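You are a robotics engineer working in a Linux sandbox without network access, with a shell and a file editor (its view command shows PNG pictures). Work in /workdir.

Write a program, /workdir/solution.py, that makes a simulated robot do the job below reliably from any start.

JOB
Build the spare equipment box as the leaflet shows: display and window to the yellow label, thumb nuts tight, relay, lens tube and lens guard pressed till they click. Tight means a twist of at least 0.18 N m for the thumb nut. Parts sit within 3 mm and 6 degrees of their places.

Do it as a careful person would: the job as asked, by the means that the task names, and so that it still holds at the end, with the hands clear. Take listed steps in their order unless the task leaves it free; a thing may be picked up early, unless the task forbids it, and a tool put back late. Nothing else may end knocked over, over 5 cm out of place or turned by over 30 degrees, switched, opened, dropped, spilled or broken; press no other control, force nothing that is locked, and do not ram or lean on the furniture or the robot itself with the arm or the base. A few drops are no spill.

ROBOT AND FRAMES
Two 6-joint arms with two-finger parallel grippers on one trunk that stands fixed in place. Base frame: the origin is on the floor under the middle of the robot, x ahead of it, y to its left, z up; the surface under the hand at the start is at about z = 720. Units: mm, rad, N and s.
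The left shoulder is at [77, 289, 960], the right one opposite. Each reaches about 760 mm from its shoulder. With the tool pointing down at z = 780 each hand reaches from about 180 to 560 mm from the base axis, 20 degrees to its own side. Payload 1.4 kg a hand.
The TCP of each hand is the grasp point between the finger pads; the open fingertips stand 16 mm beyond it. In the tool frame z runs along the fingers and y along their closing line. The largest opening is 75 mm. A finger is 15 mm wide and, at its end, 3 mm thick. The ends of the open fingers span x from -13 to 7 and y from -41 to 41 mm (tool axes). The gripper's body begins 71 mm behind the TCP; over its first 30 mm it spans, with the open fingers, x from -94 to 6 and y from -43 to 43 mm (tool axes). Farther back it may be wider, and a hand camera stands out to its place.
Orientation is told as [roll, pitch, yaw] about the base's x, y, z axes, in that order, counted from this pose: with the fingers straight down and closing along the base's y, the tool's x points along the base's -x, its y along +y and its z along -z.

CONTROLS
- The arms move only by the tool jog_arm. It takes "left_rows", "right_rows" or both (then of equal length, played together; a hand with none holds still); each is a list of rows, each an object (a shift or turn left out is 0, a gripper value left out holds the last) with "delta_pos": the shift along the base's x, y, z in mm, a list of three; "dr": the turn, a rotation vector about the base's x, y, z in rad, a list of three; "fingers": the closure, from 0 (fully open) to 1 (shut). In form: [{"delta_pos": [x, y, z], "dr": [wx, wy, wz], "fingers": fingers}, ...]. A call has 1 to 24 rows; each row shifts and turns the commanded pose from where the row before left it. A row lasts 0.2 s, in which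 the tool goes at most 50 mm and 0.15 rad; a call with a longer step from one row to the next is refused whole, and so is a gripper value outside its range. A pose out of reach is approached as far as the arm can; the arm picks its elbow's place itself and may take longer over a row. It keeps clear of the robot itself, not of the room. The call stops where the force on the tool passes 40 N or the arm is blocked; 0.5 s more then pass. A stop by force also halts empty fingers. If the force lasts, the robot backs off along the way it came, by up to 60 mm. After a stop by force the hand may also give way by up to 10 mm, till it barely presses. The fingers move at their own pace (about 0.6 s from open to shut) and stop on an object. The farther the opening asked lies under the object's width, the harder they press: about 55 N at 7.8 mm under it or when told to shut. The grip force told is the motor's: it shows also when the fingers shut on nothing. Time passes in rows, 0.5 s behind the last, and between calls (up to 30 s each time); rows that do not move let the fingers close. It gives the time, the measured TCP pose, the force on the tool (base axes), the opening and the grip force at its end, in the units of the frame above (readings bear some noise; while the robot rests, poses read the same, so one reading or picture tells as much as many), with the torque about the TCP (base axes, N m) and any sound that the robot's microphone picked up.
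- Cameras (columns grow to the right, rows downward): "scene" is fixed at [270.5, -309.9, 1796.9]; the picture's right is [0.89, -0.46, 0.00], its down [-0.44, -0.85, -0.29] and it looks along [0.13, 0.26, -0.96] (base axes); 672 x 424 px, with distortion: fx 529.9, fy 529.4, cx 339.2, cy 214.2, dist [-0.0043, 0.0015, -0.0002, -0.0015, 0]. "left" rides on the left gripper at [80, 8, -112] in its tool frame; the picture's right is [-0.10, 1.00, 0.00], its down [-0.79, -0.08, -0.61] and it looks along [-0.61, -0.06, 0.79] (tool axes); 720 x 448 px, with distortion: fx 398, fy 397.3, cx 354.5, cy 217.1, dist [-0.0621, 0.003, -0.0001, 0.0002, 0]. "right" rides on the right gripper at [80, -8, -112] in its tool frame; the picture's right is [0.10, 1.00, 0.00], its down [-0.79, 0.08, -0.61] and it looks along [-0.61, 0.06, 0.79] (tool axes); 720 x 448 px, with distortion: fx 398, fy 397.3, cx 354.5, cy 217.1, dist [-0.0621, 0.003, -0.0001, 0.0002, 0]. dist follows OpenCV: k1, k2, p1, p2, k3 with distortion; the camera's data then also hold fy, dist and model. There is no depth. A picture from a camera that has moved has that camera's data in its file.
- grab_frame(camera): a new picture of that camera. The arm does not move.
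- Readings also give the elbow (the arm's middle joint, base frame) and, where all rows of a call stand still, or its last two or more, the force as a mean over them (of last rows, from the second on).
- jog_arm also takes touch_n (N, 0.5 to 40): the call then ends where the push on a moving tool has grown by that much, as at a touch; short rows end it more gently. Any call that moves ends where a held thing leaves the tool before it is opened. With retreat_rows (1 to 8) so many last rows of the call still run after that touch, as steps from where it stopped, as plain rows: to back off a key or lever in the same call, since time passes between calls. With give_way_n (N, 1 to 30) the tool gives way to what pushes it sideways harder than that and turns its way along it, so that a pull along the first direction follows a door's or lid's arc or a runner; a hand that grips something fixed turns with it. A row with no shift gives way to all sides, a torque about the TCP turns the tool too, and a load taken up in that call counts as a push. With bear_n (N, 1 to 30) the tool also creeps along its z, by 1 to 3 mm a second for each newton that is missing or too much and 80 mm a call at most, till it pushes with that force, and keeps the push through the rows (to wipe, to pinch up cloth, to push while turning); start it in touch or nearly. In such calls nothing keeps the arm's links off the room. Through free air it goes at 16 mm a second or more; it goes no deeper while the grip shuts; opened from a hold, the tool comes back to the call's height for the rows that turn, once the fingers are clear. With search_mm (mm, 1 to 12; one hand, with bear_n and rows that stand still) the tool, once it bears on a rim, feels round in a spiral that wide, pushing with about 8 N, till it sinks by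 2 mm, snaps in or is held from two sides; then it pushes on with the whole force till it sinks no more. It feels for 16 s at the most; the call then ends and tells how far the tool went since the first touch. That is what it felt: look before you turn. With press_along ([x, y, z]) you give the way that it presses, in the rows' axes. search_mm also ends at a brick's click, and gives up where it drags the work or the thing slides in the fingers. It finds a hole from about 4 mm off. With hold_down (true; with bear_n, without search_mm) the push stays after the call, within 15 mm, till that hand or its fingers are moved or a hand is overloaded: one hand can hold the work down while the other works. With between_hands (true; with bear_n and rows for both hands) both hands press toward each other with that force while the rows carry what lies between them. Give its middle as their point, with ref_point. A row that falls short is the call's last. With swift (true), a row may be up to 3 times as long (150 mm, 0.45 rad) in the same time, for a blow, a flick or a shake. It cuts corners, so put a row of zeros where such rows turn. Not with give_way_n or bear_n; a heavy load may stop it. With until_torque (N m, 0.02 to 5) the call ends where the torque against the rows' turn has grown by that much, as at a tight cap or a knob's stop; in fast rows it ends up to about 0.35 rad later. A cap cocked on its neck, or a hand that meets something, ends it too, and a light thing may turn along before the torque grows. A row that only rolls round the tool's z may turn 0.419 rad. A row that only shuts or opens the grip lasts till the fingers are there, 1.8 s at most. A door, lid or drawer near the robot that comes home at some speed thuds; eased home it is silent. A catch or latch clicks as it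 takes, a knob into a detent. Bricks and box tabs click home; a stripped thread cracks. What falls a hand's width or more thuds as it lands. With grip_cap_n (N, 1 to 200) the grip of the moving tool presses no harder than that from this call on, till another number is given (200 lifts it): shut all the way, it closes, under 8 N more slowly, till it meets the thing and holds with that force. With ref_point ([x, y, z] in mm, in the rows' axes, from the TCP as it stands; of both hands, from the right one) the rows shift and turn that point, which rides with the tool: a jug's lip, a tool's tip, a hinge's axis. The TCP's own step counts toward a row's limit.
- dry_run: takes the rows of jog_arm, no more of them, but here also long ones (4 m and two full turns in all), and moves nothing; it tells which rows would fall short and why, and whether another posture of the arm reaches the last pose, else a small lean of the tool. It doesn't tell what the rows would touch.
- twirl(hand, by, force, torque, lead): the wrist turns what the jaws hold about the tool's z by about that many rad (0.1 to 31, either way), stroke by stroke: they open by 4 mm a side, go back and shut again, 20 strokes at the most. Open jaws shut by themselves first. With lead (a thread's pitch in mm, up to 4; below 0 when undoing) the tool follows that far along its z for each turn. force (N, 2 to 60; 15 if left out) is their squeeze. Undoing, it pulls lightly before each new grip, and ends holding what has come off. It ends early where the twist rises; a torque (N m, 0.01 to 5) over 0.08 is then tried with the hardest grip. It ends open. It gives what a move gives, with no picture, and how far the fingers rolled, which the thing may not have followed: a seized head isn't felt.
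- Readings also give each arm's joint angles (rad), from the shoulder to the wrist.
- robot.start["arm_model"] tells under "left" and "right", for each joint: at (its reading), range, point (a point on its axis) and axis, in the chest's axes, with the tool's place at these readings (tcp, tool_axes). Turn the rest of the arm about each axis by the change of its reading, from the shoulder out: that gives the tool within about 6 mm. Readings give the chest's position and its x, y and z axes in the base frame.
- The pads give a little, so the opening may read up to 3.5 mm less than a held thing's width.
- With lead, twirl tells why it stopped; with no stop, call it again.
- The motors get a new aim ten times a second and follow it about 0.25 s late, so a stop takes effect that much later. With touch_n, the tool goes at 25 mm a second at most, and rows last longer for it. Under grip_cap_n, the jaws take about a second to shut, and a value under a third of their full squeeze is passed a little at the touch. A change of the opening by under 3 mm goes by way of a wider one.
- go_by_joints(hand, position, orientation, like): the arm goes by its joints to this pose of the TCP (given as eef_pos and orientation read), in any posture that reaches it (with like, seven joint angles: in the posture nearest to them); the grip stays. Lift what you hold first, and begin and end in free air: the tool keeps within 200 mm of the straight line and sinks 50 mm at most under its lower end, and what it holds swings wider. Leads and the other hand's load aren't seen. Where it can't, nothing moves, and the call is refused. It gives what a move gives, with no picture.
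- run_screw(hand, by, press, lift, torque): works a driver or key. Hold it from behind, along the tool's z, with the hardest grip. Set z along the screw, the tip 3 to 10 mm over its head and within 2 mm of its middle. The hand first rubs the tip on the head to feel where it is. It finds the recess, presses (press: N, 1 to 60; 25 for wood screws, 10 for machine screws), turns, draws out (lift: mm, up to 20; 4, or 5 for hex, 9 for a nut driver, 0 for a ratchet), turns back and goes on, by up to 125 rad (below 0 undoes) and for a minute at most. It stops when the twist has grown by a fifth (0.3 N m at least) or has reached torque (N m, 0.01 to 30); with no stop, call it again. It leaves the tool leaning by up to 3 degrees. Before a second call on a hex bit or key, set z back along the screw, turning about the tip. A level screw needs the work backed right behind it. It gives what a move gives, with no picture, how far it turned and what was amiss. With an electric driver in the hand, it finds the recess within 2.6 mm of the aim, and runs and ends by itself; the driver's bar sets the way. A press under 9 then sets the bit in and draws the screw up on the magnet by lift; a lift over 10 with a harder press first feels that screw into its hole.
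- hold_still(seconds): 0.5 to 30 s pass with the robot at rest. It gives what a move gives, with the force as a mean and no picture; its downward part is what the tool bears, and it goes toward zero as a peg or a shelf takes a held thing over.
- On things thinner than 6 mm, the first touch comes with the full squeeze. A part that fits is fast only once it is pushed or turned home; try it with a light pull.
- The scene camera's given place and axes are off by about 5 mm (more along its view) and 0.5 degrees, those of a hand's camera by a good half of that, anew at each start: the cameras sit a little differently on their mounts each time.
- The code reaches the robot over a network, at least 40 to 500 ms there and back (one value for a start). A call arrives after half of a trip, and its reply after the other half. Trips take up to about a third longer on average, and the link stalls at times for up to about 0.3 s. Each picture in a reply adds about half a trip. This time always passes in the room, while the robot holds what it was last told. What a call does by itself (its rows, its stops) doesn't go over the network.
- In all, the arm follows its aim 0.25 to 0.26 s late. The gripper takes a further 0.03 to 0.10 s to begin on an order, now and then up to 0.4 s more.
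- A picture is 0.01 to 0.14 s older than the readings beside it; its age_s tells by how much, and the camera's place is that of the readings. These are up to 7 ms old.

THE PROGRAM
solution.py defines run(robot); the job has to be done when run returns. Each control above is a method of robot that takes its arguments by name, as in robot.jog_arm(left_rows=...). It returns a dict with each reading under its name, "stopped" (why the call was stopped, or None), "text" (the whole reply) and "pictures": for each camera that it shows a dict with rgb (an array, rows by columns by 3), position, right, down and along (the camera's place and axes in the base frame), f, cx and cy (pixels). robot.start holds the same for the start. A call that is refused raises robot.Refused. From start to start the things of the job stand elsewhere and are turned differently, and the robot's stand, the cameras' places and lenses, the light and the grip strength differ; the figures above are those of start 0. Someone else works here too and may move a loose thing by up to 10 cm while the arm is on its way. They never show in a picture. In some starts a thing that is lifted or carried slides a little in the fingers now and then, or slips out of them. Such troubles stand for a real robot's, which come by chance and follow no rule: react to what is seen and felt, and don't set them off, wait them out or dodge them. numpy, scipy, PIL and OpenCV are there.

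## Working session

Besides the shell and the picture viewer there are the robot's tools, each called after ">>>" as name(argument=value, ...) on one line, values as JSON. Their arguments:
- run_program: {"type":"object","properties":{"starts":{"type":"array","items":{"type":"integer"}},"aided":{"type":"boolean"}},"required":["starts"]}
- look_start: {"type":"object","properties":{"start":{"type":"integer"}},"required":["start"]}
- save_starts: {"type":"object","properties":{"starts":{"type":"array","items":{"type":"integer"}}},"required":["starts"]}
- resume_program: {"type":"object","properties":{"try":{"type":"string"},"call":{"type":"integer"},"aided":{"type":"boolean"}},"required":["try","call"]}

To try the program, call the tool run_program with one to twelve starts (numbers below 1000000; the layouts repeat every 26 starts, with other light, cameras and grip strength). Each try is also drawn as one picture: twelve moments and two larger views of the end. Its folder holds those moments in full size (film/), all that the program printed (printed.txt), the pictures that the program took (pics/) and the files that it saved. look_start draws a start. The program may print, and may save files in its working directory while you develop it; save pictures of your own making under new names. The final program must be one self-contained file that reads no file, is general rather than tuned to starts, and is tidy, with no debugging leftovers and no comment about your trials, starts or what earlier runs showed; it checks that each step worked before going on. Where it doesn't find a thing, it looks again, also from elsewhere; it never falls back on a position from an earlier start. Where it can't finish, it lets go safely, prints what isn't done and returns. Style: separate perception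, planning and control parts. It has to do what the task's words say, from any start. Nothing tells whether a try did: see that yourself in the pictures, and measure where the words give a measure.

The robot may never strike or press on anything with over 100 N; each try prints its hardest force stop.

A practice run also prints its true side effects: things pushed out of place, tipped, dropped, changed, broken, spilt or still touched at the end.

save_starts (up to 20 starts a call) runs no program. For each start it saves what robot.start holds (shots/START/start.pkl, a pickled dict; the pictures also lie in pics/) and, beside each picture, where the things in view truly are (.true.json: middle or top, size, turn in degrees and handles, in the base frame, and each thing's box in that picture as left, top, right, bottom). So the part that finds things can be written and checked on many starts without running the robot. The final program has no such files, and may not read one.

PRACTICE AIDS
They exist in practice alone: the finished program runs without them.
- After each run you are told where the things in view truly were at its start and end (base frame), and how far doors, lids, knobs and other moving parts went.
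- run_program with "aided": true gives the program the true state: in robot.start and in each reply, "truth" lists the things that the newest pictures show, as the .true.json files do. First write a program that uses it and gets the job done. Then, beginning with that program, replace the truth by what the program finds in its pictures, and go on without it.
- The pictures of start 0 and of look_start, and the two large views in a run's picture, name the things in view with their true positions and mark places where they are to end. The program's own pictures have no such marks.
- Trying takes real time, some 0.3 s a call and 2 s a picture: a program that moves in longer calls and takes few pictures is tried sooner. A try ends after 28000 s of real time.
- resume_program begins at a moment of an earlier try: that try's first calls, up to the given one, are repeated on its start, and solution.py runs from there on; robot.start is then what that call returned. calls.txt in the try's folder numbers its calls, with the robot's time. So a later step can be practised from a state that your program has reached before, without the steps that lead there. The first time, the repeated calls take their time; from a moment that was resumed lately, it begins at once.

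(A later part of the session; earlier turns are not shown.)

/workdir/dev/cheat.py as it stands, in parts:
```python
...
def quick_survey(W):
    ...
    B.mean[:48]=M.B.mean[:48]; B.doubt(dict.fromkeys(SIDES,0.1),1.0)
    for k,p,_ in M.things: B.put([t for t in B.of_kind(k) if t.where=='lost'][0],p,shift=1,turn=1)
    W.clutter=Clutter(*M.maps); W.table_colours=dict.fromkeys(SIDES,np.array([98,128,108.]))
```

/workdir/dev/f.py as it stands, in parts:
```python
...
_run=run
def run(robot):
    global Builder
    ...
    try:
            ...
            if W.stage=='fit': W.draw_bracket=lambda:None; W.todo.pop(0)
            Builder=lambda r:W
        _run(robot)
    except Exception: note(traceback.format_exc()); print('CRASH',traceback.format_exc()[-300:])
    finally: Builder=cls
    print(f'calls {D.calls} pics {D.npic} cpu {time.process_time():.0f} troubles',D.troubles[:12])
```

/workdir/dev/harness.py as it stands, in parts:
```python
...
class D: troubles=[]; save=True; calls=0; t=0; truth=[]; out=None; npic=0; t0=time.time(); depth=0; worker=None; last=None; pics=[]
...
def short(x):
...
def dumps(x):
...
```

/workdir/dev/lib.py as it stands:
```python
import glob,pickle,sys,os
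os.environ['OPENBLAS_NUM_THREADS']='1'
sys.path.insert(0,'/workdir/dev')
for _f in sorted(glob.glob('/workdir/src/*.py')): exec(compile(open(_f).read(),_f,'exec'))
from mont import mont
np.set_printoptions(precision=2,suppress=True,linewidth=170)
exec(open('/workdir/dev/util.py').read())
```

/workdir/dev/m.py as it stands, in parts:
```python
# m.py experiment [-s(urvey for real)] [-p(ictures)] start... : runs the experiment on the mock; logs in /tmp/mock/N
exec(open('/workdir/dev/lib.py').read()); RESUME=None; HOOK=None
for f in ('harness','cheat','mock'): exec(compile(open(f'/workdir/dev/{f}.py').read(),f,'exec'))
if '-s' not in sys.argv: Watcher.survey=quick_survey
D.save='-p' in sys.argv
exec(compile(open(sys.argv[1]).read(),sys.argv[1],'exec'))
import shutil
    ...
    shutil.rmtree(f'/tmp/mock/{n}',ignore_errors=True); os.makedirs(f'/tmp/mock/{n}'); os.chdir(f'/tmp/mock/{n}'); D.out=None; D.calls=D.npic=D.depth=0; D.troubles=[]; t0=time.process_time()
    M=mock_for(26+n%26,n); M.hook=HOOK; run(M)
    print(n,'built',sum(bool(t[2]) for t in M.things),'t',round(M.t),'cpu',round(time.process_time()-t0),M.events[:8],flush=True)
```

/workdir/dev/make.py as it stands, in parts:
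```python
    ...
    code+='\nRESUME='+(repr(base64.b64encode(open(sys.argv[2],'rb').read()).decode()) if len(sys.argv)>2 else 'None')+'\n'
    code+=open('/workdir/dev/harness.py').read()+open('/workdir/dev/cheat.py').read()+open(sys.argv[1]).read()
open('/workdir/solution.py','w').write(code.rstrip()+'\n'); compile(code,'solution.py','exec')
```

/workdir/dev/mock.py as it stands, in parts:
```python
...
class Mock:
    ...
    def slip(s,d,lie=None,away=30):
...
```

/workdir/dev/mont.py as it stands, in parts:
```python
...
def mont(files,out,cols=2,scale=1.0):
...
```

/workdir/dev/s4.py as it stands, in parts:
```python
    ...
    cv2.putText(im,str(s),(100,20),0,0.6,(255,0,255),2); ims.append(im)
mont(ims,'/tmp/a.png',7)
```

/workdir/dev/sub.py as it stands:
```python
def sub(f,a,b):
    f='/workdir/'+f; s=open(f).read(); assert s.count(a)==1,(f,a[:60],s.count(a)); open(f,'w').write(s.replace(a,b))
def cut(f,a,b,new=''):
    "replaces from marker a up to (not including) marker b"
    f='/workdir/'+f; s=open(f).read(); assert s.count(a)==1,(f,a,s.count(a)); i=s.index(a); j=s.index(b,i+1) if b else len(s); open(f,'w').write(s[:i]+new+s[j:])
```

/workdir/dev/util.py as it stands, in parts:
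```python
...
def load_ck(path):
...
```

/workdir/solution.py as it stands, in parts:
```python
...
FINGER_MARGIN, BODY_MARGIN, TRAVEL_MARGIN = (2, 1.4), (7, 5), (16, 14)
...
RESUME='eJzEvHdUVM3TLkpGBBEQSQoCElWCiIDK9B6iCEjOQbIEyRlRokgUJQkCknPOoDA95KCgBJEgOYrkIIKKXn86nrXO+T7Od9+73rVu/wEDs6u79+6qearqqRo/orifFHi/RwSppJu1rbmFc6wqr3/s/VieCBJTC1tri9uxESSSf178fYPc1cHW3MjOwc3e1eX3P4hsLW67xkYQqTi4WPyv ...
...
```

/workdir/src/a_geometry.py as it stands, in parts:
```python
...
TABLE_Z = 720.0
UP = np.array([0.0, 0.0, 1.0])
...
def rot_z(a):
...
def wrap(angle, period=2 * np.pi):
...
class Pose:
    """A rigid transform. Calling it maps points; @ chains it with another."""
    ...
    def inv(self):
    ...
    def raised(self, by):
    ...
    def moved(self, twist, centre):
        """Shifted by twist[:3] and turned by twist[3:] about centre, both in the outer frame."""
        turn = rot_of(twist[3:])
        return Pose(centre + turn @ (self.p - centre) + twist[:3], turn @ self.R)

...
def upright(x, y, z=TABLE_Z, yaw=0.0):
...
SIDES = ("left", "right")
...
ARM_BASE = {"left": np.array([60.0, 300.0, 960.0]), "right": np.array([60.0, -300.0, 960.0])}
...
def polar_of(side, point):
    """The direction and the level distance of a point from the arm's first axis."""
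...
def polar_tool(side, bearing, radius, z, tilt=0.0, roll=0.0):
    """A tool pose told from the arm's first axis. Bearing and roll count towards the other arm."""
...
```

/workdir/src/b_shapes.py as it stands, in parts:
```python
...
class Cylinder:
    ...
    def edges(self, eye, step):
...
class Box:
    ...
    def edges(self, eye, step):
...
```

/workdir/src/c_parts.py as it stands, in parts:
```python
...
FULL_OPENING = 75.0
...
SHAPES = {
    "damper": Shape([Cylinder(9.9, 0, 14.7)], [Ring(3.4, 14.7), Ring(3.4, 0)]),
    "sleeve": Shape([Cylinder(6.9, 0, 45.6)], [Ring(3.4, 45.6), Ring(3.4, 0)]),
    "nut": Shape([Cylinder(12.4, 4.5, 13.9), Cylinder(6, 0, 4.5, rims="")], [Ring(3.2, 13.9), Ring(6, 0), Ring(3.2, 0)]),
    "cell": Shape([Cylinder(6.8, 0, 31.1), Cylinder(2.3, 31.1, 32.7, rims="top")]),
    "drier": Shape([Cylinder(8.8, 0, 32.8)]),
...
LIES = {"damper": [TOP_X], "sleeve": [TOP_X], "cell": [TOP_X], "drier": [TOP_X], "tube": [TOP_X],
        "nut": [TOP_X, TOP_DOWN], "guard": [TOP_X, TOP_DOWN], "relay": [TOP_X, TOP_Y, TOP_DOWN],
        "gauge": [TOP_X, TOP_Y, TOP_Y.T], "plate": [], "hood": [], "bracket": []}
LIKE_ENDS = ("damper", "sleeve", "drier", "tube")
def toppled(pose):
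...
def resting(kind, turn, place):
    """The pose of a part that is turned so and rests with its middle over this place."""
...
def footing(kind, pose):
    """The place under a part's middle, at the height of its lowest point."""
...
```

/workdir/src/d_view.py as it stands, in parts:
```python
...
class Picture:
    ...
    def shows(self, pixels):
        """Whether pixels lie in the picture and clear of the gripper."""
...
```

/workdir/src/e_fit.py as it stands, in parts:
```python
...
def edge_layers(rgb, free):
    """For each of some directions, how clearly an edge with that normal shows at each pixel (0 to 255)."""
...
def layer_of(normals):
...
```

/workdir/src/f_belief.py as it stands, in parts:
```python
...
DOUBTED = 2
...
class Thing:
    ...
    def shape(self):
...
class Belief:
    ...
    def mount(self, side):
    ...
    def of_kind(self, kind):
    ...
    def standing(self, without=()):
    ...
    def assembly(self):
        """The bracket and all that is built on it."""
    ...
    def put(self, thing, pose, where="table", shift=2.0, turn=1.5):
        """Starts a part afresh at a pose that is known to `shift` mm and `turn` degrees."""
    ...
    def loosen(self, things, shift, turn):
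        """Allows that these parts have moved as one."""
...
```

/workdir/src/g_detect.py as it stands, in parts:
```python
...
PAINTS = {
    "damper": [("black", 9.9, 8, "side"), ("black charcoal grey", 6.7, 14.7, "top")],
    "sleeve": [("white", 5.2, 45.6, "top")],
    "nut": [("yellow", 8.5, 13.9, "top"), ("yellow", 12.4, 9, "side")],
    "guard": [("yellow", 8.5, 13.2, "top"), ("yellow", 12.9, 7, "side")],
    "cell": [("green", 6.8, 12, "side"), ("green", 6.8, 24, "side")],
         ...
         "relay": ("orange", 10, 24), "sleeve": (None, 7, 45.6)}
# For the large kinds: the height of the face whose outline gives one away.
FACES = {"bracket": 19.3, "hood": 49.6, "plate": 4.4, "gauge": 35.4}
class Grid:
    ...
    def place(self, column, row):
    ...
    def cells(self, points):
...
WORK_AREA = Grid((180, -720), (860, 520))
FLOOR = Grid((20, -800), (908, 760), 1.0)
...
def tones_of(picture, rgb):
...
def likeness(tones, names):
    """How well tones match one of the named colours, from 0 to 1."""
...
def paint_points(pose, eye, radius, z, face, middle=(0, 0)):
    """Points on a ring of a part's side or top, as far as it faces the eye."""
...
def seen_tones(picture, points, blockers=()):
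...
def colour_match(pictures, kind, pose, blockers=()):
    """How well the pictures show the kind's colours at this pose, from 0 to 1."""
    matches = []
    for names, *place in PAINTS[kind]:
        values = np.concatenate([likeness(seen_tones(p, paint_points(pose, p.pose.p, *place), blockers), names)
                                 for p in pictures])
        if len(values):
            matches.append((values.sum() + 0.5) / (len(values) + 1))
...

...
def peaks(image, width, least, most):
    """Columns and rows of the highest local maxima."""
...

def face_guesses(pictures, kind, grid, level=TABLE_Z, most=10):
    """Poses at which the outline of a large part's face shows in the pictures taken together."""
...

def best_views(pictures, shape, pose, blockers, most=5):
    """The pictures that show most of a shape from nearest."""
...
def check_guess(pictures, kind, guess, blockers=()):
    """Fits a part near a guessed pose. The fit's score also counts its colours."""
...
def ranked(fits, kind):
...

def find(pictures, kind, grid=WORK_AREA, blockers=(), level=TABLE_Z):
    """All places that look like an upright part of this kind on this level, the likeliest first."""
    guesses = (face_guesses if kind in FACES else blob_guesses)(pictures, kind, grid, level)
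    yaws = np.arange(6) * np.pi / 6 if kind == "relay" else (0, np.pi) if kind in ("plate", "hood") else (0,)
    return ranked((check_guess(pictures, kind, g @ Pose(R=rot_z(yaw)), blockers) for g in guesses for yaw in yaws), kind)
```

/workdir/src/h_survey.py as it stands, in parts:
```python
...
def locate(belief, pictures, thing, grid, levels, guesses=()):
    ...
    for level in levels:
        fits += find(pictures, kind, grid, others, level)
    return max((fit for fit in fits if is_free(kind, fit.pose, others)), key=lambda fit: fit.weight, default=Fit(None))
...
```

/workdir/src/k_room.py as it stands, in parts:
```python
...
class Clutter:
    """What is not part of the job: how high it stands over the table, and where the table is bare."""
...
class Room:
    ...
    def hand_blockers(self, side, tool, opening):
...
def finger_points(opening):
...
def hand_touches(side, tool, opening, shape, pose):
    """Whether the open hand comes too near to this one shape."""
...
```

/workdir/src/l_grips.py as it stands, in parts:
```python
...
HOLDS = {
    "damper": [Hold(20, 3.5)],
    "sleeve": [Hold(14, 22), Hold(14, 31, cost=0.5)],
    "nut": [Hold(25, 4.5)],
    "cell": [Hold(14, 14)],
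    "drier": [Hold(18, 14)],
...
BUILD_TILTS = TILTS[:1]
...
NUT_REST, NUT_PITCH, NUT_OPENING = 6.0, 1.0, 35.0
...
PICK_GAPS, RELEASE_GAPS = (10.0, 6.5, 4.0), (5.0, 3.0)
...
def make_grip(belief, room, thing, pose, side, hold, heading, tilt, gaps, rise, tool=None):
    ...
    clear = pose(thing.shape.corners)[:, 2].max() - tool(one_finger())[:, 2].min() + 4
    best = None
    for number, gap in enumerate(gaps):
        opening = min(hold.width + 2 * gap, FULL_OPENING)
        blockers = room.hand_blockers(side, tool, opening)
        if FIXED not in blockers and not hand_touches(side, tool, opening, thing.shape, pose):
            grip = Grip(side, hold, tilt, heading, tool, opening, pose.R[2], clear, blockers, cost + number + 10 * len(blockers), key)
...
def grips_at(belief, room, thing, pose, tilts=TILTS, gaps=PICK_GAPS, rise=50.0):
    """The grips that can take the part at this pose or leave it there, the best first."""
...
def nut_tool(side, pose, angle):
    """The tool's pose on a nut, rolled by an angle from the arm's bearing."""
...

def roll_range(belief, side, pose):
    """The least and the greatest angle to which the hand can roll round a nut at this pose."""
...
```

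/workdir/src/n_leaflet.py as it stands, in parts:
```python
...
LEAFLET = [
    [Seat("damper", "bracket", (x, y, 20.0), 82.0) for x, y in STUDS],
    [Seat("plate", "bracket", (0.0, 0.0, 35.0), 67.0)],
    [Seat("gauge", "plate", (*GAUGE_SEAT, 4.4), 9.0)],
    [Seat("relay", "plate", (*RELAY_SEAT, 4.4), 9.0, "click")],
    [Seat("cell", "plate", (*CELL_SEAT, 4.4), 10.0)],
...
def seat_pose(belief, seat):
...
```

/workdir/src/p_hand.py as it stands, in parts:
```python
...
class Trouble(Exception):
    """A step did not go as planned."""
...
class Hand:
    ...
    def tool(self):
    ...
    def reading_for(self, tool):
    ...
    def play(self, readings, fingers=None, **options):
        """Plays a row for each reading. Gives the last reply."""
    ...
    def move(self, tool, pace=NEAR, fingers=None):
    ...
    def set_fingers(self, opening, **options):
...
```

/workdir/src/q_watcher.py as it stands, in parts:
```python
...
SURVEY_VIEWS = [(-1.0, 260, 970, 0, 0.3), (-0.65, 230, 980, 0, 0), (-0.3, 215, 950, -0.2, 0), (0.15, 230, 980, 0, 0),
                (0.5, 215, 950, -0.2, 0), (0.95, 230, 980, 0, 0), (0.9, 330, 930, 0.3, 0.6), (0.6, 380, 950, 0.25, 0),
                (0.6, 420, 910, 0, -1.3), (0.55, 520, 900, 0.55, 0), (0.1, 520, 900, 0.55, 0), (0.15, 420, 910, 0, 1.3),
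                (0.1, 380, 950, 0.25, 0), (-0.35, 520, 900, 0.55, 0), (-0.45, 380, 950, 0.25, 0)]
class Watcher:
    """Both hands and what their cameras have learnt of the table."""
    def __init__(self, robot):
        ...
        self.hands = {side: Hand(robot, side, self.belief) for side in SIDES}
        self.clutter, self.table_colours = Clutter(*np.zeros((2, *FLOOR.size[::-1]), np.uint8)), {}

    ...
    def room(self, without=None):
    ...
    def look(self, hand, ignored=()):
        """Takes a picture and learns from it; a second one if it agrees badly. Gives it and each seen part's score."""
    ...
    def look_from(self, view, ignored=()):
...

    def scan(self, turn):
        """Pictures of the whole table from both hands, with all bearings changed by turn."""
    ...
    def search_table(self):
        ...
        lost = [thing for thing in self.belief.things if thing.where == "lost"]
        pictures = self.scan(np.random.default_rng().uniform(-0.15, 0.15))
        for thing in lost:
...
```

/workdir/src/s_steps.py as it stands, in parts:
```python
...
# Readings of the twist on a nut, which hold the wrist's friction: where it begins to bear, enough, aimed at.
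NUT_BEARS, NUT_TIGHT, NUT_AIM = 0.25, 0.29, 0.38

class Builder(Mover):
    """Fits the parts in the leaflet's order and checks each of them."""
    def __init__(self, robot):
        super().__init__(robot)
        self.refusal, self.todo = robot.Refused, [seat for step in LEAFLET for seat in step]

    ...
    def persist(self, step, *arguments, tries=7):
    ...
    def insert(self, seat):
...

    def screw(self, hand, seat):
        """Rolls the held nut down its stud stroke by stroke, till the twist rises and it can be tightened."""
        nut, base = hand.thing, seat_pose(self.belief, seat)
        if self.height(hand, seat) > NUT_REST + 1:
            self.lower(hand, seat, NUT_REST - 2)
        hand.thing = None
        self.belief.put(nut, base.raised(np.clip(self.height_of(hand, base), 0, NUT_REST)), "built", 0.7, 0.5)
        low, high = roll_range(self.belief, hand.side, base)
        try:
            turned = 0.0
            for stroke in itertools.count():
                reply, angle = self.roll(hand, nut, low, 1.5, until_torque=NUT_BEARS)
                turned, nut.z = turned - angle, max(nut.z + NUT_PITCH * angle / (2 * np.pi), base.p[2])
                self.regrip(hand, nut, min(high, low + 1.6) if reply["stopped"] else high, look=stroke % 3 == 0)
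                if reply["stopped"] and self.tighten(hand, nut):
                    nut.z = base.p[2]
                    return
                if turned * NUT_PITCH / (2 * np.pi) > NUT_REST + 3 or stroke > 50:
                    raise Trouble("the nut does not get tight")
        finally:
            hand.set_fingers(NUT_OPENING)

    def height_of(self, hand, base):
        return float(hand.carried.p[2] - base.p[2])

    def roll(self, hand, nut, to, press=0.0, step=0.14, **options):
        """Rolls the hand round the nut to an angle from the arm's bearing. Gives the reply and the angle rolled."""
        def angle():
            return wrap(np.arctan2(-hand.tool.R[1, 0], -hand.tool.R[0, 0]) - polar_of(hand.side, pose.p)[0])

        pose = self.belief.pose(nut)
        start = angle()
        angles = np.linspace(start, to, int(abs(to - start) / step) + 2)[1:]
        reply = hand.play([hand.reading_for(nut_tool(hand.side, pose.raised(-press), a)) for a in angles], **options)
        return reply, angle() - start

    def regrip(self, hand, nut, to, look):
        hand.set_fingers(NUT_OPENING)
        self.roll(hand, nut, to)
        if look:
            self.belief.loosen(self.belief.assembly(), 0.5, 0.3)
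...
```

```bash
cd /workdir; cat > /tmp/ed.py <<'EOF'
import sys; sys.path.insert(0,'/workdir/dev')
from sub import *
# closed fingers are checked too
sub('src/l_grips.py','''    best = None
    for number, gap in enumerate(gaps):
        opening = min(hold.width + 2 * gap, FULL_OPENING)
        blockers = room.hand_blockers(side, tool, opening)
''','''    if hand_touches(side, tool, hold.width + 3, thing.shape, pose):
        return None
    best, when_shut = None, room.blockers(tool(finger_points(hold.width)), FINGER_MARGIN)
    for number, gap in enumerate(gaps):
        opening = min(hold.width + 2 * gap, FULL_OPENING)
        blockers = room.hand_blockers(side, tool, opening) | when_shut
''')
# toppled parts
sub('src/g_detect.py','''# For the large kinds:''','''# The colours that a part shows when it has toppled.
BODIES = {"damper": "black charcoal", "sleeve": "white grey", "nut": "yellow", "guard": "yellow", "cell": "green",
          "drier": "slate white", "tube": "red", "relay": "orange", "gauge": "grey white black charcoal"}
# For the large kinds:''')
sub('src/g_detect.py','''    matches = []
    for names, *place in PAINTS[kind]:
        values = np.concatenate([likeness(seen_tones(p, paint_points(pose, p.pose.p, *place), blockers), names)
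                                 for p in pictures])
''','''    shape, matches = SHAPES[kind], []
    core = pose(shape.middle + 0.6 * (shape.hulls[0] - shape.middle))
    for names, *place in [(BODIES[kind],)] if toppled(pose) else PAINTS[kind]:
        values = np.concatenate([likeness(seen_tones(p, paint_points(pose, p.pose.p, *place) if place else core, blockers), names)
                                 for p in pictures])
''')
cut('src/g_detect.py','def face_guesses(','def best_views(','''def outline_guesses(pictures, grid, points, ways, colours=None, most=10):
    """Level moves that bring an outline, and the colours inside it, to where the pictures taken together show them."""
    sums, tints, weights = 0.0, 0.0, 0.4
    for picture in pictures:
        pixels, shown = grid.pixels(picture, np.median(points[:, 2]))
        shown = cv2.erode(shown, np.ones((3, 3), np.uint8))
        flat = cv2.remap(picture.rgb, pixels, None, cv2.INTER_LINEAR, borderMode=cv2.BORDER_REPLICATE)
        sums = sums + np.array([cv2.dilate(layer, np.ones((3, 3), np.uint8)) for layer in edge_layers(flat, shown)], np.float32)
        tints = tints + shown * (0.3 + 0.7 * likeness(tones_of(picture, flat), colours) if colours else 1.0)
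        weights = weights + shown.astype(np.float32)
    layers = np.pad(sums / weights / 255, ((0, 0), (64, 64), (64, 64)))
    best, best_yaw = np.zeros(grid.size[::-1], np.float32), np.zeros(grid.size[::-1])
    for yaw in np.linspace(-np.pi, np.pi, 2 * int(max(0.6 * np.hypot(*points[:, :2].T).max(), 12)), endpoint=False):
        shifts = np.round(points @ rot_z(yaw).T / grid.cell).astype(int) + 64
        value = np.zeros_like(best)
        for (column, row, _), layer in zip(shifts, layer_of(ways @ rot_z(yaw + np.pi / 2).T)):
            value += layers[layer, row:row + grid.size[1], column:column + grid.size[0]]
        best_yaw[value > best] = yaw
        best = np.maximum(best, value)
    best = best / len(points) * (cv2.blur((tints / weights).astype(np.float32), (5, 5)) if colours else 1)
    columns, rows = peaks(cv2.blur(best, (3, 3)), 11, 0.15, most)
    return [upright(*place, 0.0, yaw) for place, yaw in zip(grid.place(columns, rows), best_yaw[rows, columns])]


def face_guesses(pictures, kind, grid, level=TABLE_Z, most=10):
    """Poses at which the outline of a large part's face shows."""
    points, ways, _ = SHAPES[kind].edges(1e4 * UP, 9.0)
    face = np.abs(points[:, 2] - FACES[kind]) < 0.1
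    return [move.raised(level) for move in outline_guesses(pictures, grid, points[face] + level * UP, ways[face], most=most)]


def toppled_guesses(pictures, kind, grid, level, lie):
    """Poses at which the outline shows that a part has from above when it lies so."""
    pose = resting(kind, lie, level * UP)
    points, ways, _ = SHAPES[kind].edges(pose.inv()(1e4 * UP), 3.0)
    return [move @ pose for move in outline_guesses(pictures, grid, pose(points), ways @ pose.R.T, BODIES[kind], 5)]


''')
cut('src/g_detect.py','def find(pictures',None,'''def find(pictures, kind, grid=WORK_AREA, blockers=(), level=TABLE_Z):
    """All places that look like an upright part of this kind on this level, the likeliest first."""
    guesses = (face_guesses if kind in FACES else blob_guesses)(pictures, kind, grid, level)
    yaws = np.arange(6) * np.pi / 6 if kind == "relay" else (0, np.pi) if kind in ("plate", "hood") else (0,)
    return ranked((check_guess(pictures, kind, g @ Pose(R=rot_z(yaw)), blockers) for g in guesses for yaw in yaws), kind)


def find_toppled(pictures, kind, grid, blockers, level):
    """All places that look like a toppled part of this kind on this level, the likeliest first."""
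    guesses = [guess for lie in LIES[kind] for guess in toppled_guesses(pictures, kind, grid, level, lie)]
    if kind not in LIKE_ENDS:
        guesses += [guess.moved((0, 0, 0, 0, 0, np.pi), footing(kind, guess)) for guess in guesses]
    return ranked((check_guess(pictures, kind, guess, blockers) for guess in guesses), kind)


''')
sub('src/h_survey.py',"fits += find(pictures, kind, grid, others, level)","fits += find(pictures, kind, grid, others, level) + find_toppled(pictures, kind, grid, others, level)")
sub('src/a_geometry.py',"centre + turn @ (self.p - centre) + twist[:3]","centre + turn @ (self.p - centre) + np.array(twist[:3])")
# scans
cut('src/q_watcher.py','    def scan(self, turn):','            self.table_colours =','''    def scan(self):
        """Pictures of the whole table from both hands, each time from somewhat other bearings."""
        turn, self.scans = 0.15 * np.sin(2.0 * self.scans), self.scans + 1
        return [self.look_from((side, polar_tool(side, bearing + turn, *rest))) for side in SIDES for bearing, *rest in SURVEY_VIEWS]

    def survey(self):
        """Learns the hands' errors, the places of the parts and what else stands on the table."""
        for _ in range(3):
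            pictures = self.scan()
''')
sub('src/q_watcher.py',"self.scan(np.random.default_rng().uniform(-0.15, 0.15))","self.scan()")
sub('src/q_watcher.py',"self.clutter, self.table_colours = Clutter(*np.zeros((2, *FLOOR.size[::-1]), np.uint8)), {}","self.clutter, self.table_colours, self.scans = Clutter(*np.zeros((2, *FLOOR.size[::-1]), np.uint8)), {}, 0")
# nuts
cut('src/s_steps.py','    def screw(self, hand, seat):','def run(robot):','''    def screw(self, hand, seat):
        """Rolls the held nut down its stud stroke by stroke, till the twist rises and it can be tightened."""
        if self.height(hand, seat) > NUT_REST + 1:
            self.lower(hand, seat, NUT_REST - 2)
        nut, base, height = hand.thing, seat_pose(self.belief, seat), np.clip(self.height(hand, seat), 0, NUT_REST)
        bears, hand.thing = nut in self.tightened, None
        self.belief.put(nut, base.raised(height), "built", 0.7, 0.5)
        low, high = roll_range(self.belief, hand.side, base)
        try:
            for stroke in range(int((NUT_REST + 3) / NUT_PITCH * 2 * np.pi / (high - low))):
                if bears and self.tighten(hand, nut):
                    nut.z = base.p[2]
                    return self.tightened.add(nut)
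                start = roll_angle(hand.side, hand.tool, base)
                bears = bool(self.roll(hand, nut, low, 1.5, until_torque=NUT_BEARS)["stopped"])
                nut.z = max(nut.z - NUT_PITCH * (start - roll_angle(hand.side, hand.tool, base)) / (2 * np.pi), base.p[2])
                self.regrip(hand, nut, min(high, low + 1.6) if bears else high, look=bears or stroke % 3 == 0)
            raise Trouble("the nut does not get tight")
        finally:
            hand.set_fingers(NUT_OPENING)

    def roll(self, hand, nut, to, press=0.0, **options):
        """Rolls the hand round the nut to an angle from the arm's bearing."""
        pose = self.belief.pose(nut).raised(-press)
        start = roll_angle(hand.side, hand.tool, pose)
        angles = np.linspace(start, to, int(abs(to - start) / 0.14) + 2)[1:]
        return hand.play([hand.reading_for(nut_tool(hand.side, pose, angle)) for angle in angles], **options)

    def regrip(self, hand, nut, to, look):
        hand.set_fingers(NUT_OPENING)
        self.roll(hand, nut, to)
        if look:
            self.belief.loosen(self.belief.assembly(), 0.5, 0.3)
            self.look(hand)
        hand.set_fingers(0)
        if abs(hand.opening - HOLDS["nut"][0].width + 1) > 4:
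            nut.where, nut.misses = "table", DOUBTED
            raise Trouble("the fingers missed the nut")

    def tighten(self, hand, nut):
        """Turns on in small steps, reading the twist at rest after each. Gives whether it got high enough."""
        pose, twists = self.belief.pose(nut), [0.0]
        for angle in roll_angle(hand.side, hand.tool, pose) - 0.06 * np.arange(1, 14):
            twists.append(hand.play([hand.reading_for(nut_tool(hand.side, pose, angle))] * 3)[hand.side + "_moment"][2])
            if min(twists[-2:]) > NUT_AIM:
                break
        hand.play([hand.reading_for(nut_tool(hand.side, pose, angle + 0.12))])
        return max(map(min, twists, twists[1:])) > NUT_TIGHT


''')
sub('src/s_steps.py',"NUT_BEARS, NUT_TIGHT, NUT_AIM = 0.25, 0.29, 0.38","NUT_BEARS, NUT_TIGHT, NUT_AIM = 0.2, 0.29, 0.36")
sub('src/s_steps.py',"self.refusal, self.todo = robot.Refused, [seat for step in LEAFLET for seat in step]","self.refusal, self.todo, self.tightened = robot.Refused, [seat for step in LEAFLET for seat in step], set()")
sub('src/l_grips.py','''def roll_range(''','''def roll_angle(side, tool, pose):
    """The angle by which a tool on a nut is rolled from the arm's bearing."""
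    return wrap(np.arctan2(-tool.R[1, 0], -tool.R[0, 0]) - polar_of(side, pose.p)[0])


def roll_range(''')
EOF
python /tmp/ed.py
cat > dev/g.py <<'EOF'
# mock: every few lifts the part slips out and topples
exec(open('/workdir/dev/f.py').read())
def HOOK(s,d):
    h=s.held[d]
    if h and h[0][0]!='bracket' and footing(h[0][0],h[0][1])[2]>TABLE_Z+35 and not hasattr(s,'seen'+str(id(h[0]))):
        setattr(s,'seen'+str(id(h[0])),1)
        if s.rng.random()<0.6:
            lies=LIES[h[0][0]]; s.slip(d,lies[s.rng.integers(len(lies))] if lies else None); return True
EOF
(timeout 560 python dev/m.py dev/f.py 28 29 30 31 > /tmp/o1 2>&1 &) ; timeout 560 python dev/m.py dev/g.py -p 54; cat /tmp/o1
```

```text
Stopped: the relay is not to be found. Not fitted: relay, cell, drier, tube, sleeve, sleeve, sleeve, sleeve, hood, nut, nut, nut, nut, guard.
calls 900 pics 358 cpu 298 troubles ['80:the nut slipped from the fingers', '94:the sleeve slipped from the fingers', '196:the damper slipped from the fingers', '233:the damper slipped from the fingers', '242:the damper is not where it was', '383:the gauge slipped from the fingers', '454:the relay slipped from the fingers', '504:the relay does not show on its seat', '583:the relay is not to be found', '662:the relay is not to be found', '741:the relay is not to be found', '820:the relay is not to be found']
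54 built 6 t 1524 cpu 297 [(103, 'SLIP nut True'), (117, 'SLIP sleeve True'), (294, 'SLIP damper True'), (346, 'SLIP damper True'), (581, 'SLIP gauge True'), (688, 'SLIP relay True'), (770, 'HIT left plate'), (773, 'HIT left bracket')]
calls 896 pics 266 cpu 164 troubles []
28 built 20 t 1567 cpu 163 []
Stopped: the plate is out of reach. Not fitted: plate, gauge, relay, cell, drier, tube, sleeve, sleeve, sleeve, sleeve, hood, nut, nut, nut, nut, guard.
calls 218 pics 77 cpu 205 troubles ['217:the plate is out of reach', '217:the plate is out of reach', '217:the plate is out of reach', '217:the plate is out of reach', '217:the plate is out of reach', '217:the plate is out of reach', '217:the plate is out of reach']
29 built 4 t 336 cpu 42 []
Stopped: the damper is out of reach. Not fitted: damper, damper, plate, gauge, relay, cell, drier, tube, sleeve, sleeve, sleeve, sleeve, hood, nut, nut, nut, nut, guard.
calls 156 pics 53 cpu 250 troubles ['154:the damper is out of reach', '154:the damper is out of reach', '154:the damper is out of reach', '154:the damper is out of reach', '154:the damper is out of reach', '154:the damper is out of reach', '154:the damper is out of reach']
30 built 2 t 246 cpu 45 []
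```

```bash
cd /workdir; cat >> dev/cheat.py <<'EOF'
def go_blind():
    "mock only: no pictures, the belief is set from the mock"
    def sync(W,all=False):
        M=W.hands['left'].robot.robot; B=W.belief
        for t,(k,p,_) in zip(M.order,M.things):
            if t.where=='held':
                for h in W.hands.values():
                    if h.thing is t: h.seen_load=(h.tool@B.mount(h.side)).inv()@p
            elif t.where!='lost' or all: B.put(t,p,'table' if t.where=='lost' else t.where)
    class P: pass
    def look(W,hand,ignored=()):
        sync(W); p=P(); p.pose=hand.tool@W.belief.mount(hand.side); D.npic+=1; return p,{}
    def seek(W,thing,radius=0): sync(W,True)
    Watcher.look=look; Watcher.seek=seek
EOF
python - <<'EOF'
import sys; sys.path.insert(0,'/workdir/dev')
from sub import *
sub('dev/cheat.py',"    for k,p,_ in M.things: B.put([t for t in B.of_kind(k) if t.where=='lost'][0],p,shift=1,turn=1)","    M.order=[]\n    for k,p,_ in M.things: t=[t for t in B.of_kind(k) if t.where=='lost'][0]; B.put(t,p,shift=1,turn=1); M.order.append(t)")
sub('dev/m.py',"D.save='-p' in sys.argv","D.save='-p' in sys.argv\nif '-b' in sys.argv: go_blind(); patch_look=lambda W:None")
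sub('dev/f.py',"D.troubles[:12])","list(dict.fromkeys(D.troubles))[:12])")
sub('dev/m.py',"M.hook=HOOK; run(M)","M.hook=HOOK; buf=io.StringIO(); sys.stdout=buf; run(M); sys.stdout=sys.__stdout__; out=buf.getvalue().split('\\n')")
sub('dev/m.py',"M.events[:8],flush=True)","M.events[:8],out[0].split('Not f')[0] if len(out)>2 else '',out[-2],flush=True)")
EOF
pkill -f dev/m.py; (timeout 570 python dev/m.py dev/f.py -b $(seq 26 38) > /tmp/o1 2>&1 &) ; timeout 570 python dev/m.py dev/f.py -b $(seq 39 51) > /tmp/o2 2>&1; cat /tmp/o1 /tmp/o2 | cut -c1-300
```

```text
26 built 20 t 1537 cpu 76 []  calls 667 pics 287 cpu 77 troubles []
27 built 3 t 209 cpu 20 [] Stopped: the damper is out of reach.  calls 99 pics 53 cpu 97 troubles ['98:the damper is out of reach']
28 built 20 t 1446 cpu 59 []  calls 622 pics 263 cpu 156 troubles []
29 built 4 t 282 cpu 20 [] Stopped: the plate is out of reach.  calls 135 pics 74 cpu 176 troubles ['134:the plate is out of reach']
30 built 2 t 190 cpu 29 [] Stopped: the damper is out of reach.  calls 93 pics 46 cpu 205 troubles ['91:the damper is out of reach']
31 built 6 t 291 cpu 27 [] Stopped: the relay is out of reach.  calls 145 pics 86 cpu 232 troubles ['144:the relay is out of reach']
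32 built 20 t 1505 cpu 58 []  calls 662 pics 287 cpu 289 troubles []
33 built 6 t 451 cpu 155 [] Stopped: the relay is out of reach.  calls 223 pics 128 cpu 445 troubles ['222:the relay is out of reach']
34 built 5 t 362 cpu 29 [] Stopped: the gauge is out of reach.  calls 175 pics 95 cpu 473 troubles ['173:the gauge is out of reach']
35 built 6 t 338 cpu 35 [] Stopped: the relay is out of reach.  calls 160 pics 88 cpu 509 troubles ['159:the relay is out of reach']
39 built 18 t 1338 cpu 80 [] Stopped: the nut is out of reach.  calls 583 pics 264 cpu 81 troubles ['581:the nut is out of reach']
40 built 0 t 6 cpu 16 [] Stopped: there is no clear way for the arm.  calls 2 pics 0 cpu 97 troubles ['2:there is no clear way for the arm']
41 built 20 t 1643 cpu 77 []  calls 724 pics 313 cpu 174 troubles []
42 built 20 t 1416 cpu 62 []  calls 610 pics 257 cpu 237 troubles []
43 built 20 t 1459 cpu 64 []  calls 638 pics 275 cpu 301 troubles []
44 built 20 t 1570 cpu 71 []  calls 682 pics 293 cpu 372 troubles []
45 built 3 t 267 cpu 29 [] Stopped: the damper is out of reach.  calls 129 pics 67 cpu 401 troubles ['128:the damper is out of reach']
46 built 20 t 1519 cpu 67 []  calls 648 pics 269 cpu 468 troubles []
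47 built 20 t 1529 cpu 73 []  calls 667 pics 287 cpu 541 troubles []
```

```bash
cd /workdir; pkill -f dev/m.py; cat >> dev/util.py <<'EOF'
def plan_picture(W,mark=None,z=0.6):
    H=W.clutter.plain.astype(np.float32); B=W.belief
    im=cv2.applyColorMap(np.sqrt(H*230).clip(0,255).astype(np.uint8),cv2.COLORMAP_JET); im[H==0]=(90,90,90); im[W.clutter.bare>0]=(40,40,40); im=cv2.resize(im,None,fx=z,fy=z,interpolation=0)
    for t in B.standing():
        for h in t.shape.hulls: cv2.polylines(im,[cv2.convexHull(np.round(FLOOR.cells(B.pose(t)(h))*z).astype(np.int32))],True,(0,0,255) if t.kind==mark and t.where=='table' else (255,255,255),1)
    for s in SIDES:
        for r in (480,700): cv2.circle(im,tuple((FLOOR.cells(ARM_BASE[s])*z).astype(int)),int(r*z),(0,120,0),1)
    return cv2.rotate(im,cv2.ROTATE_90_COUNTERCLOCKWISE)[:,::-1].copy()
EOF
python - <<'EOF'
import sys; sys.path.insert(0,'/workdir/dev')
from sub import *
sub('dev/f.py',"            Builder=lambda r:W\n","        else: W=Builder(robot)\n        Builder=lambda r:W; D.worker=W\n")
sub('dev/m.py',"    print(n,'built'","    D.worker.refusal=None; open('end.z','wb').write(zlib.compress(dumps((D.worker,0)))); cv2.imwrite('end.png',plan_picture(D.worker,D.worker.todo[0].kind if D.worker.todo else None))\n    print(n,'built'")
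sub('dev/m.py',"D.save='-p' in sys.argv","D.save='-p' in sys.argv\nif '-1' in sys.argv: Builder.persist.__kwdefaults__['tries']=1")
EOF
(timeout 570 python dev/m.py dev/f.py -b -1 27 29 30 31 33 34 35 36 37 38 > /tmp/o1 2>&1 &) ; timeout 570 python dev/m.py dev/f.py -b -1 39 40 45 48 49 50 51 > /tmp/o2 2>&1; sleep 100; cat /tmp/o1 /tmp/o2 | cut -c1-200; cat dev/mont.py
```

```text
27 built 3 t 209 cpu 14 [] Stopped: the damper is out of reach.  calls 99 pics 53 cpu 14 troubles ['98:the damper is out of reach']
29 built 4 t 282 cpu 15 [] Stopped: the plate is out of reach.  calls 135 pics 74 cpu 29 troubles ['134:the plate is out of reach']
30 built 2 t 190 cpu 22 [] Stopped: the damper is out of reach.  calls 93 pics 46 cpu 51 troubles ['91:the damper is out of reach']
31 built 6 t 291 cpu 28 [] Stopped: the relay is out of reach.  calls 145 pics 86 cpu 79 troubles ['144:the relay is out of reach']
33 built 6 t 451 cpu 182 [] Stopped: the relay is out of reach.  calls 223 pics 128 cpu 261 troubles ['222:the relay is out of reach']
34 built 5 t 362 cpu 24 [] Stopped: the gauge is out of reach.  calls 175 pics 95 cpu 285 troubles ['173:the gauge is out of reach']
35 built 6 t 338 cpu 33 [] Stopped: the relay is out of reach.  calls 160 pics 88 cpu 319 troubles ['159:the relay is out of reach']
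36 built 20 t 1545 cpu 75 []  calls 665 pics 281 cpu 394 troubles []
37 built 20 t 1585 cpu 56 []  calls 689 pics 293 cpu 449 troubles []
38 built 20 t 1478 cpu 52 []  calls 634 pics 265 cpu 502 troubles []
39 built 18 t 1338 cpu 63 [] Stopped: the nut is out of reach.  calls 583 pics 264 cpu 64 troubles ['581:the nut is out of reach']
40 built 0 t 6 cpu 3 [] Stopped: there is no clear way for the arm.  calls 2 pics 0 cpu 67 troubles ['2:there is no clear way for the arm']
45 built 3 t 267 cpu 27 [] Stopped: the damper is out of reach.  calls 129 pics 67 cpu 94 troubles ['128:the damper is out of reach']
48 built 20 t 1526 cpu 85 []  calls 673 pics 295 cpu 179 troubles []
49 built 20 t 1504 cpu 81 []  calls 650 pics 277 cpu 260 troubles []
50 built 20 t 1520 cpu 69 []  calls 664 pics 287 cpu 330 troubles []
51 built 20 t 1685 cpu 82 []  calls 733 pics 319 cpu 412 troubles []
import sys,cv2,numpy as np
def mont(files,out,cols=2,scale=1.0):
    ims=[cv2.imread(f) if isinstance(f,str) else f for f in files]
    h=max(i.shape[0] for i in ims); w=max(i.shape[1] for i in ims)
    rows=(len(ims)+cols-1)//cols
    M=np.zeros((rows*h,cols*w,3),np.uint8)
    for k,i in enumerate(ims):
        M[k//cols*h:k//cols*h+i.shape[0],k%cols*w:k%cols*w+i.shape[1]]=i
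    if scale!=1: M=cv2.resize(M,None,fx=scale,fy=scale,interpolation=cv2.INTER_AREA if scale<1 else cv2.INTER_CUBIC)
    cv2.imwrite(out,M)
if __name__=='__main__':
    mont(sys.argv[4:],sys.argv[1],int(sys.argv[2]),float(sys.argv[3]))
```

```bash
cd /workdir; python - <<'EOF'
import sys; sys.path.insert(0,'dev')
from mont import *
ims=[]
for n in (27,29,30,31,33,34,35,39,40,45):
    im=cv2.imread(f'/tmp/mock/{n}/end.png')[40:500,60:880]; cv2.putText(im,str(n),(20,30),0,1,(255,0,255),2); ims.append(im)
mont(ims,'/tmp/a.png',3,0.8)
EOF
```

```text
(no output)
```

View /tmp/a.png

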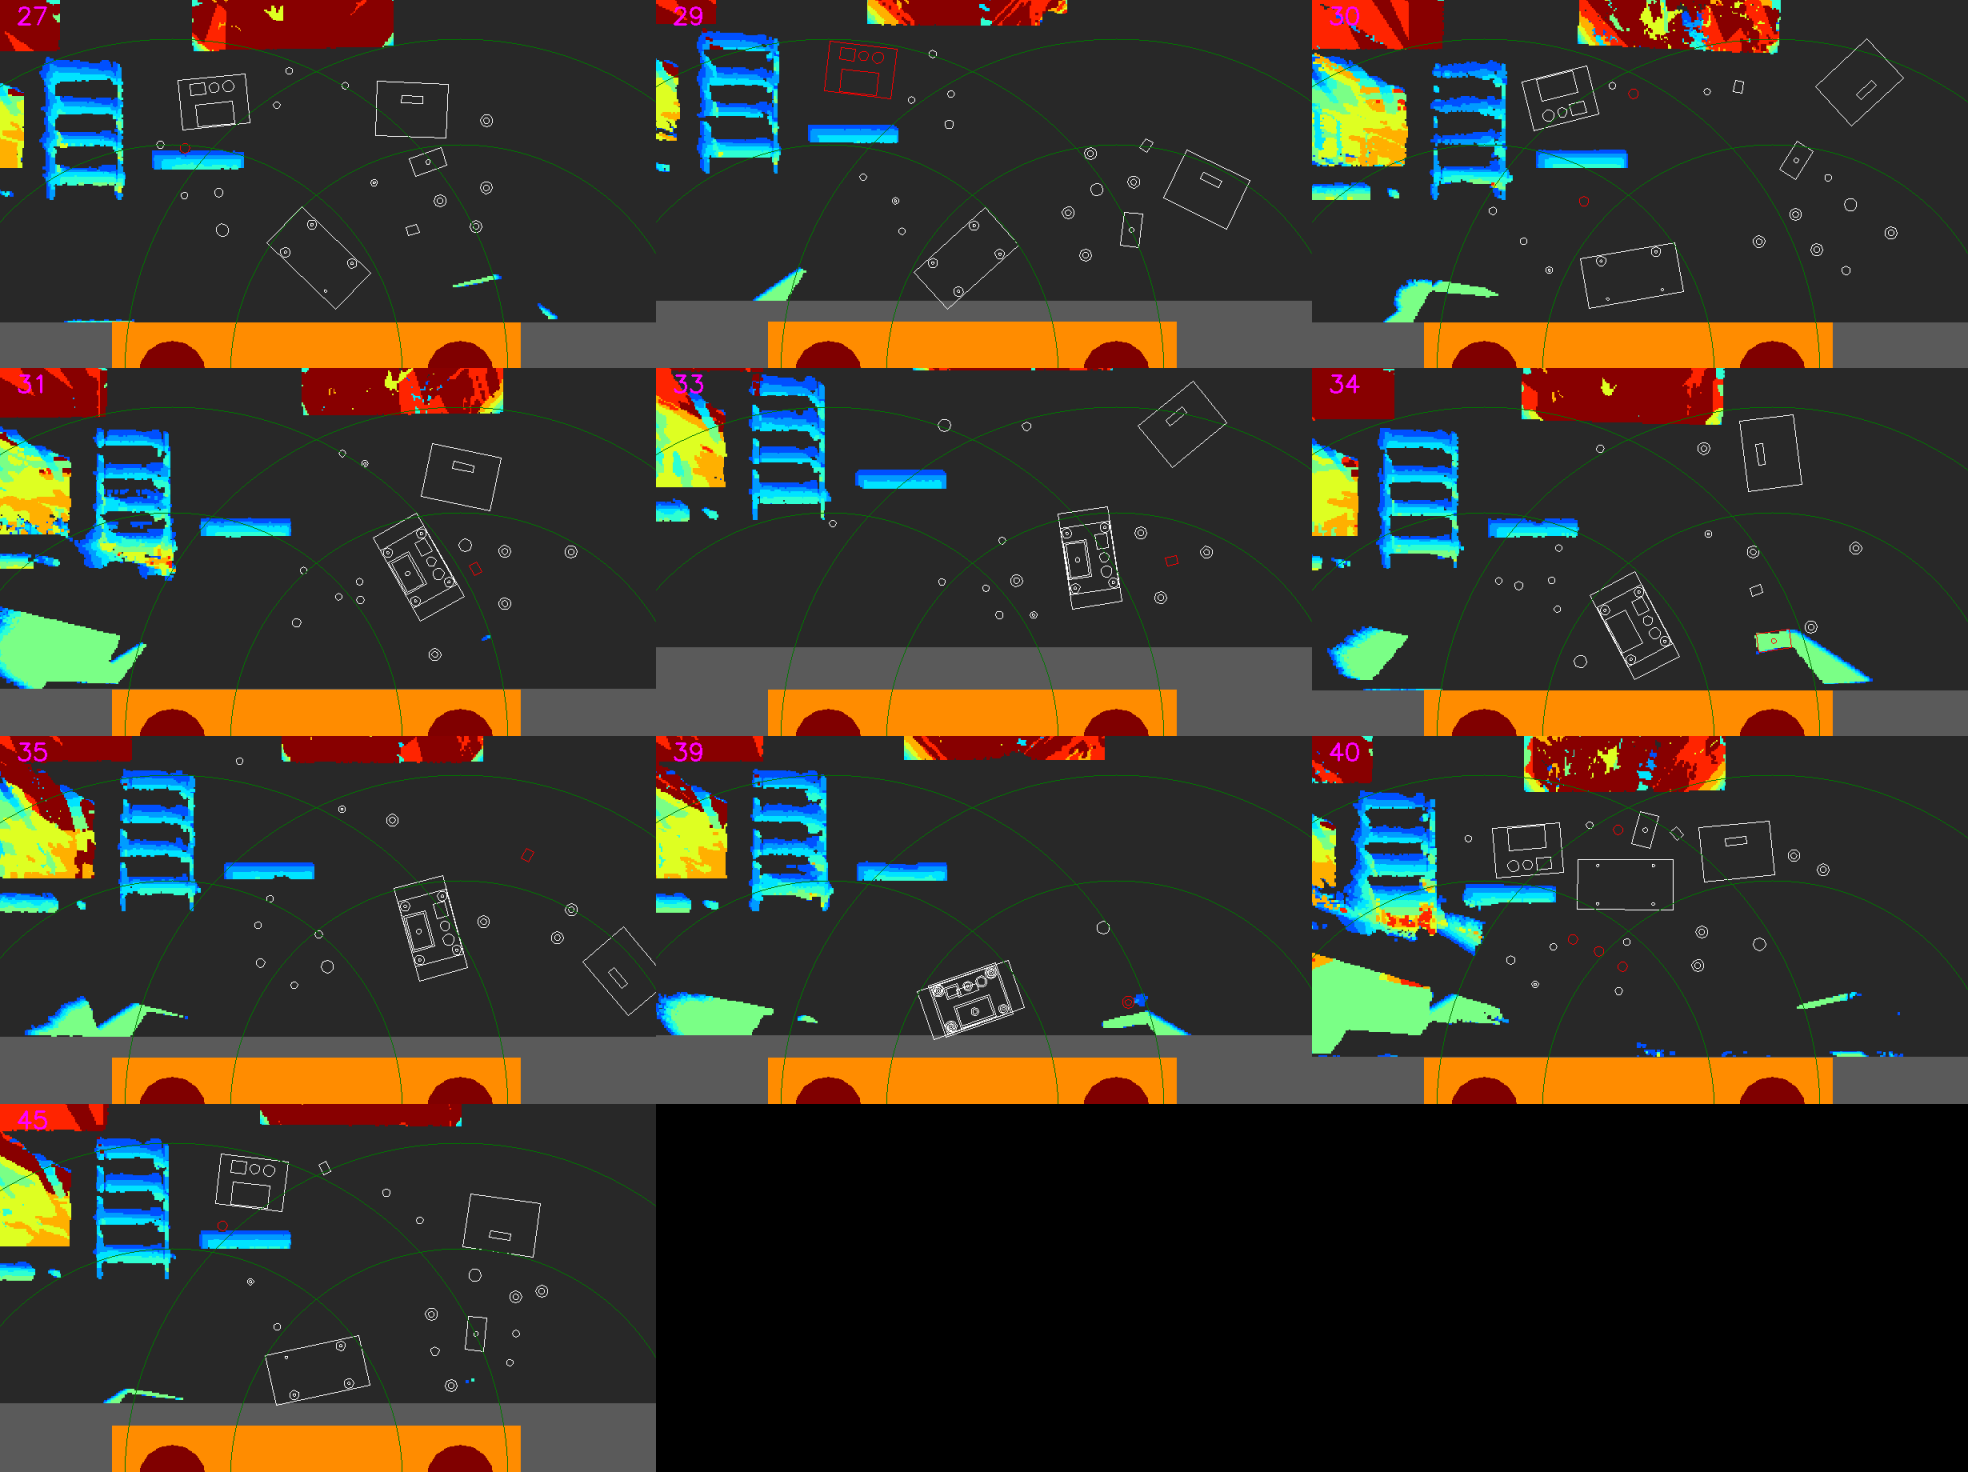

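```bash
cd /workdir; cat > dev/p1.py <<'EOF'
exec(open('/workdir/dev/lib.py').read()); RESUME=None
exec(open('/workdir/dev/harness.py').read())
for n in sys.argv[1:]:
    W=load_ck(f'/tmp/mock/{n}/end.z'); B=W.belief; seat=W.todo[0]; pose=seat_pose(B,seat); print(n,short(seat),short(pose),[np.round(polar_of(s,pose.p),2) for s in SIDES])
    for t in [t for t in B.of_kind(seat.kind) if t.where=='table']:
        room=W.room(t); pl=grips_at(B,room,t,pose,BUILD_TILTS,RELEASE_GAPS,seat.entry+25); pk=grips_at(B,room,t,B.pose(t))
        print('  ',short(t),short(B.pose(t)),[np.round(polar_of(s,B.pose(t).p),2) for s in SIDES]); print('     places',len(pl),*map(short,pl[:4])); print('     picks',len(pk),*map(short,pk[:3]))
EOF
python dev/p1.py 27 29 30 31 33 35 45
```

```text
27 Seat(damper (58.0, -40.0, 20.0)) P([234.6 -18.7 740. ] y-134) [array([ -1.1, 363.4]), array([  1. , 331.1])]
   damper#4 P([532.1 273.7 720. ] y-0) [array([ -0.1, 472.9]), array([  0.9, 743. ])]
     places 6 G(right w20 t0 h58 o30 c0.0 at[235. -18. 760.] ) G(right w20 t0 h73 o30 c0.0 at[235. -18. 760.] ) G(left w20 t0 h-91 o30 c0.1 at[235. -19. 760.] ) G(right w20 t0 h88 o30 c0.1 at[235. -18. 760.] )
     picks 0
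29 Seat(plate (0.0, 0.0, 35.0)) P([302.1  12.6 755. ] y132) [array([ -0.9, 375.8]), array([  0.9, 395.4])]
   plate#5 P([695.3 232.8 720. ] y-97) [array([ -0.1, 638.9]), array([  0.7, 829.1])]
     places 31 G(left w46.7 t0 h312 o57 c0.0 at[322.  30. 778.] ) G(right w46.7 t0 h132 o57 c0.5 at[321.  30. 778.] ) G(right w46.7 t0 h312 o57 c0.9 at[322.  30. 778.] ) G(left w23.4 t0 h-55 o33 c3.0 at[259.  17. 778.] )
     picks 0
30 Seat(damper (-58.0, -40.0, 20.0)) P([218.   43.4 740. ] y-80) [array([ -1. , 301.4]), array([  1.1, 378. ])]
   damper#3 P([645.4 -10.6 720. ] y-0) [array([ -0.5, 662.7]), array([  0.5, 653.1])]
     places 0
     picks 18 G(right w20 t46 h26 o40 c2.4 at[640. -13. 740.] ) G(left w20 t46 h-43 o40 c2.6 at[641.  -6. 740.] ) G(right w20 t46 h11 o40 c2.6 at[639. -12. 740.] )
   damper#4 P([421.6  92.5 720. ] y0) [array([ -0.5, 416.9]), array([  0.8, 533.7])]
     places 0
     picks 80 G(left w20 t0 h-30 o40 c0.0 at[422.  92. 740.] ) G(left w20 t0 h-15 o40 c0.0 at[422.  92. 740.] ) G(left w20 t0 h-45 o40 c0.1 at[422.  92. 740.] )
31 Seat(relay (-31.0, 29.3, 4.4)) P([ 467.1 -222.7  759.4] y-150) [array([ -0.9, 662.5]), array([  0.2, 414.3])]
   relay#7 P([ 422.4 -331.   720. ] y30) [array([ -1.1, 727.6]), array([ -0.1, 363.7])]
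     places 3 G(right w18 t0 h30 o28 c10.0 at[ 468. -222.  789.] ['bracket#0']) G(right w24 t0 h-60 o34 c10.4 at[ 467. -223.  789.] ['bracket#0']) G(right w24 t0 h-240 o34 c11.0 at[ 467. -222.  789.] ['bracket#0'])
     picks 6 G(right w18 t0 h30 o38 c0.1 at[ 423. -331.  750.] ) G(right w24 t0 h-60 o44 c0.2 at[ 423. -331.  750.] ) G(right w18 t10 h30 o38 c0.7 at[ 421. -332.  751.] )
33 Seat(relay (-31.0, 29.3, 4.4)) P([ 480.3 -269.4  759.4] y-171) [array([ -0.9, 707.8]), array([  0.1, 421.4])]
   relay#7 P([ 439.5 -415.6  720. ] y104) [array([ -1.1, 810. ]), array([ -0.3, 396.7])]
     places 3 G(right w18 t0 h9 o28 c10.0 at[ 481. -269.  789.] ['bracket#0']) G(right w24 t0 h-81 o34 c10.5 at[ 480. -270.  789.] ['bracket#0']) G(right w24 t0 h-261 o34 c10.8 at[ 480. -269.  789.] ['bracket#0'])
     picks 6 G(right w24 t0 h14 o44 c0.1 at[ 440. -415.  750.] ) G(right w18 t0 h284 o38 c0.2 at[ 440. -416.  750.] ) G(right w24 t10 h14 o44 c0.7 at[ 438. -416.  751.] )
35 Seat(relay (-31.0, 29.3, 4.4)) P([ 478.  -258.9  759.4] y-165) [array([ -0.9, 697.9]), array([  0.1, 420. ])]
   relay#7 P([ 593.  -440.1  720. ] y152) [array([ -0.9, 912.1]), array([ -0.3, 551.1])]
     places 3 G(right w18 t0 h15 o28 c10.0 at[ 478. -259.  789.] ['bracket#0']) G(right w24 t0 h-75 o34 c10.5 at[ 478. -259.  789.] ['bracket#0']) G(right w24 t0 h-255 o34 c10.8 at[ 478. -258.  789.] ['bracket#0'])
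     picks 6 G(right w18 t20 h332 o38 c1.1 at[ 591. -439.  751.] ) G(right w18 t28 h332 o38 c1.6 at[ 590. -438.  751.] ) G(right w18 t35 h332 o38 c2.0 at[ 589. -438.  751.] )
45 Seat(damper (58.0, -40.0, 20.0)) P([312.8  62.5 740. ] y102) [array([ -0.8, 346.8]), array([  1., 442.])]
   damper#2 P([587.1 195.  720. ] y-0) [array([ -0.2, 537.5]), array([  0.8, 723.2])]
     places 30 G(right w20 t0 h55 o30 c0.0 at[313.  63. 760.] ) G(right w20 t0 h70 o30 c0.0 at[313.  63. 760.] ) G(left w20 t0 h-43 o30 c0.0 at[313.  62. 760.] ) G(left w20 t0 h-58 o30 c0.0 at[313.  62. 760.] )
     picks 0
```

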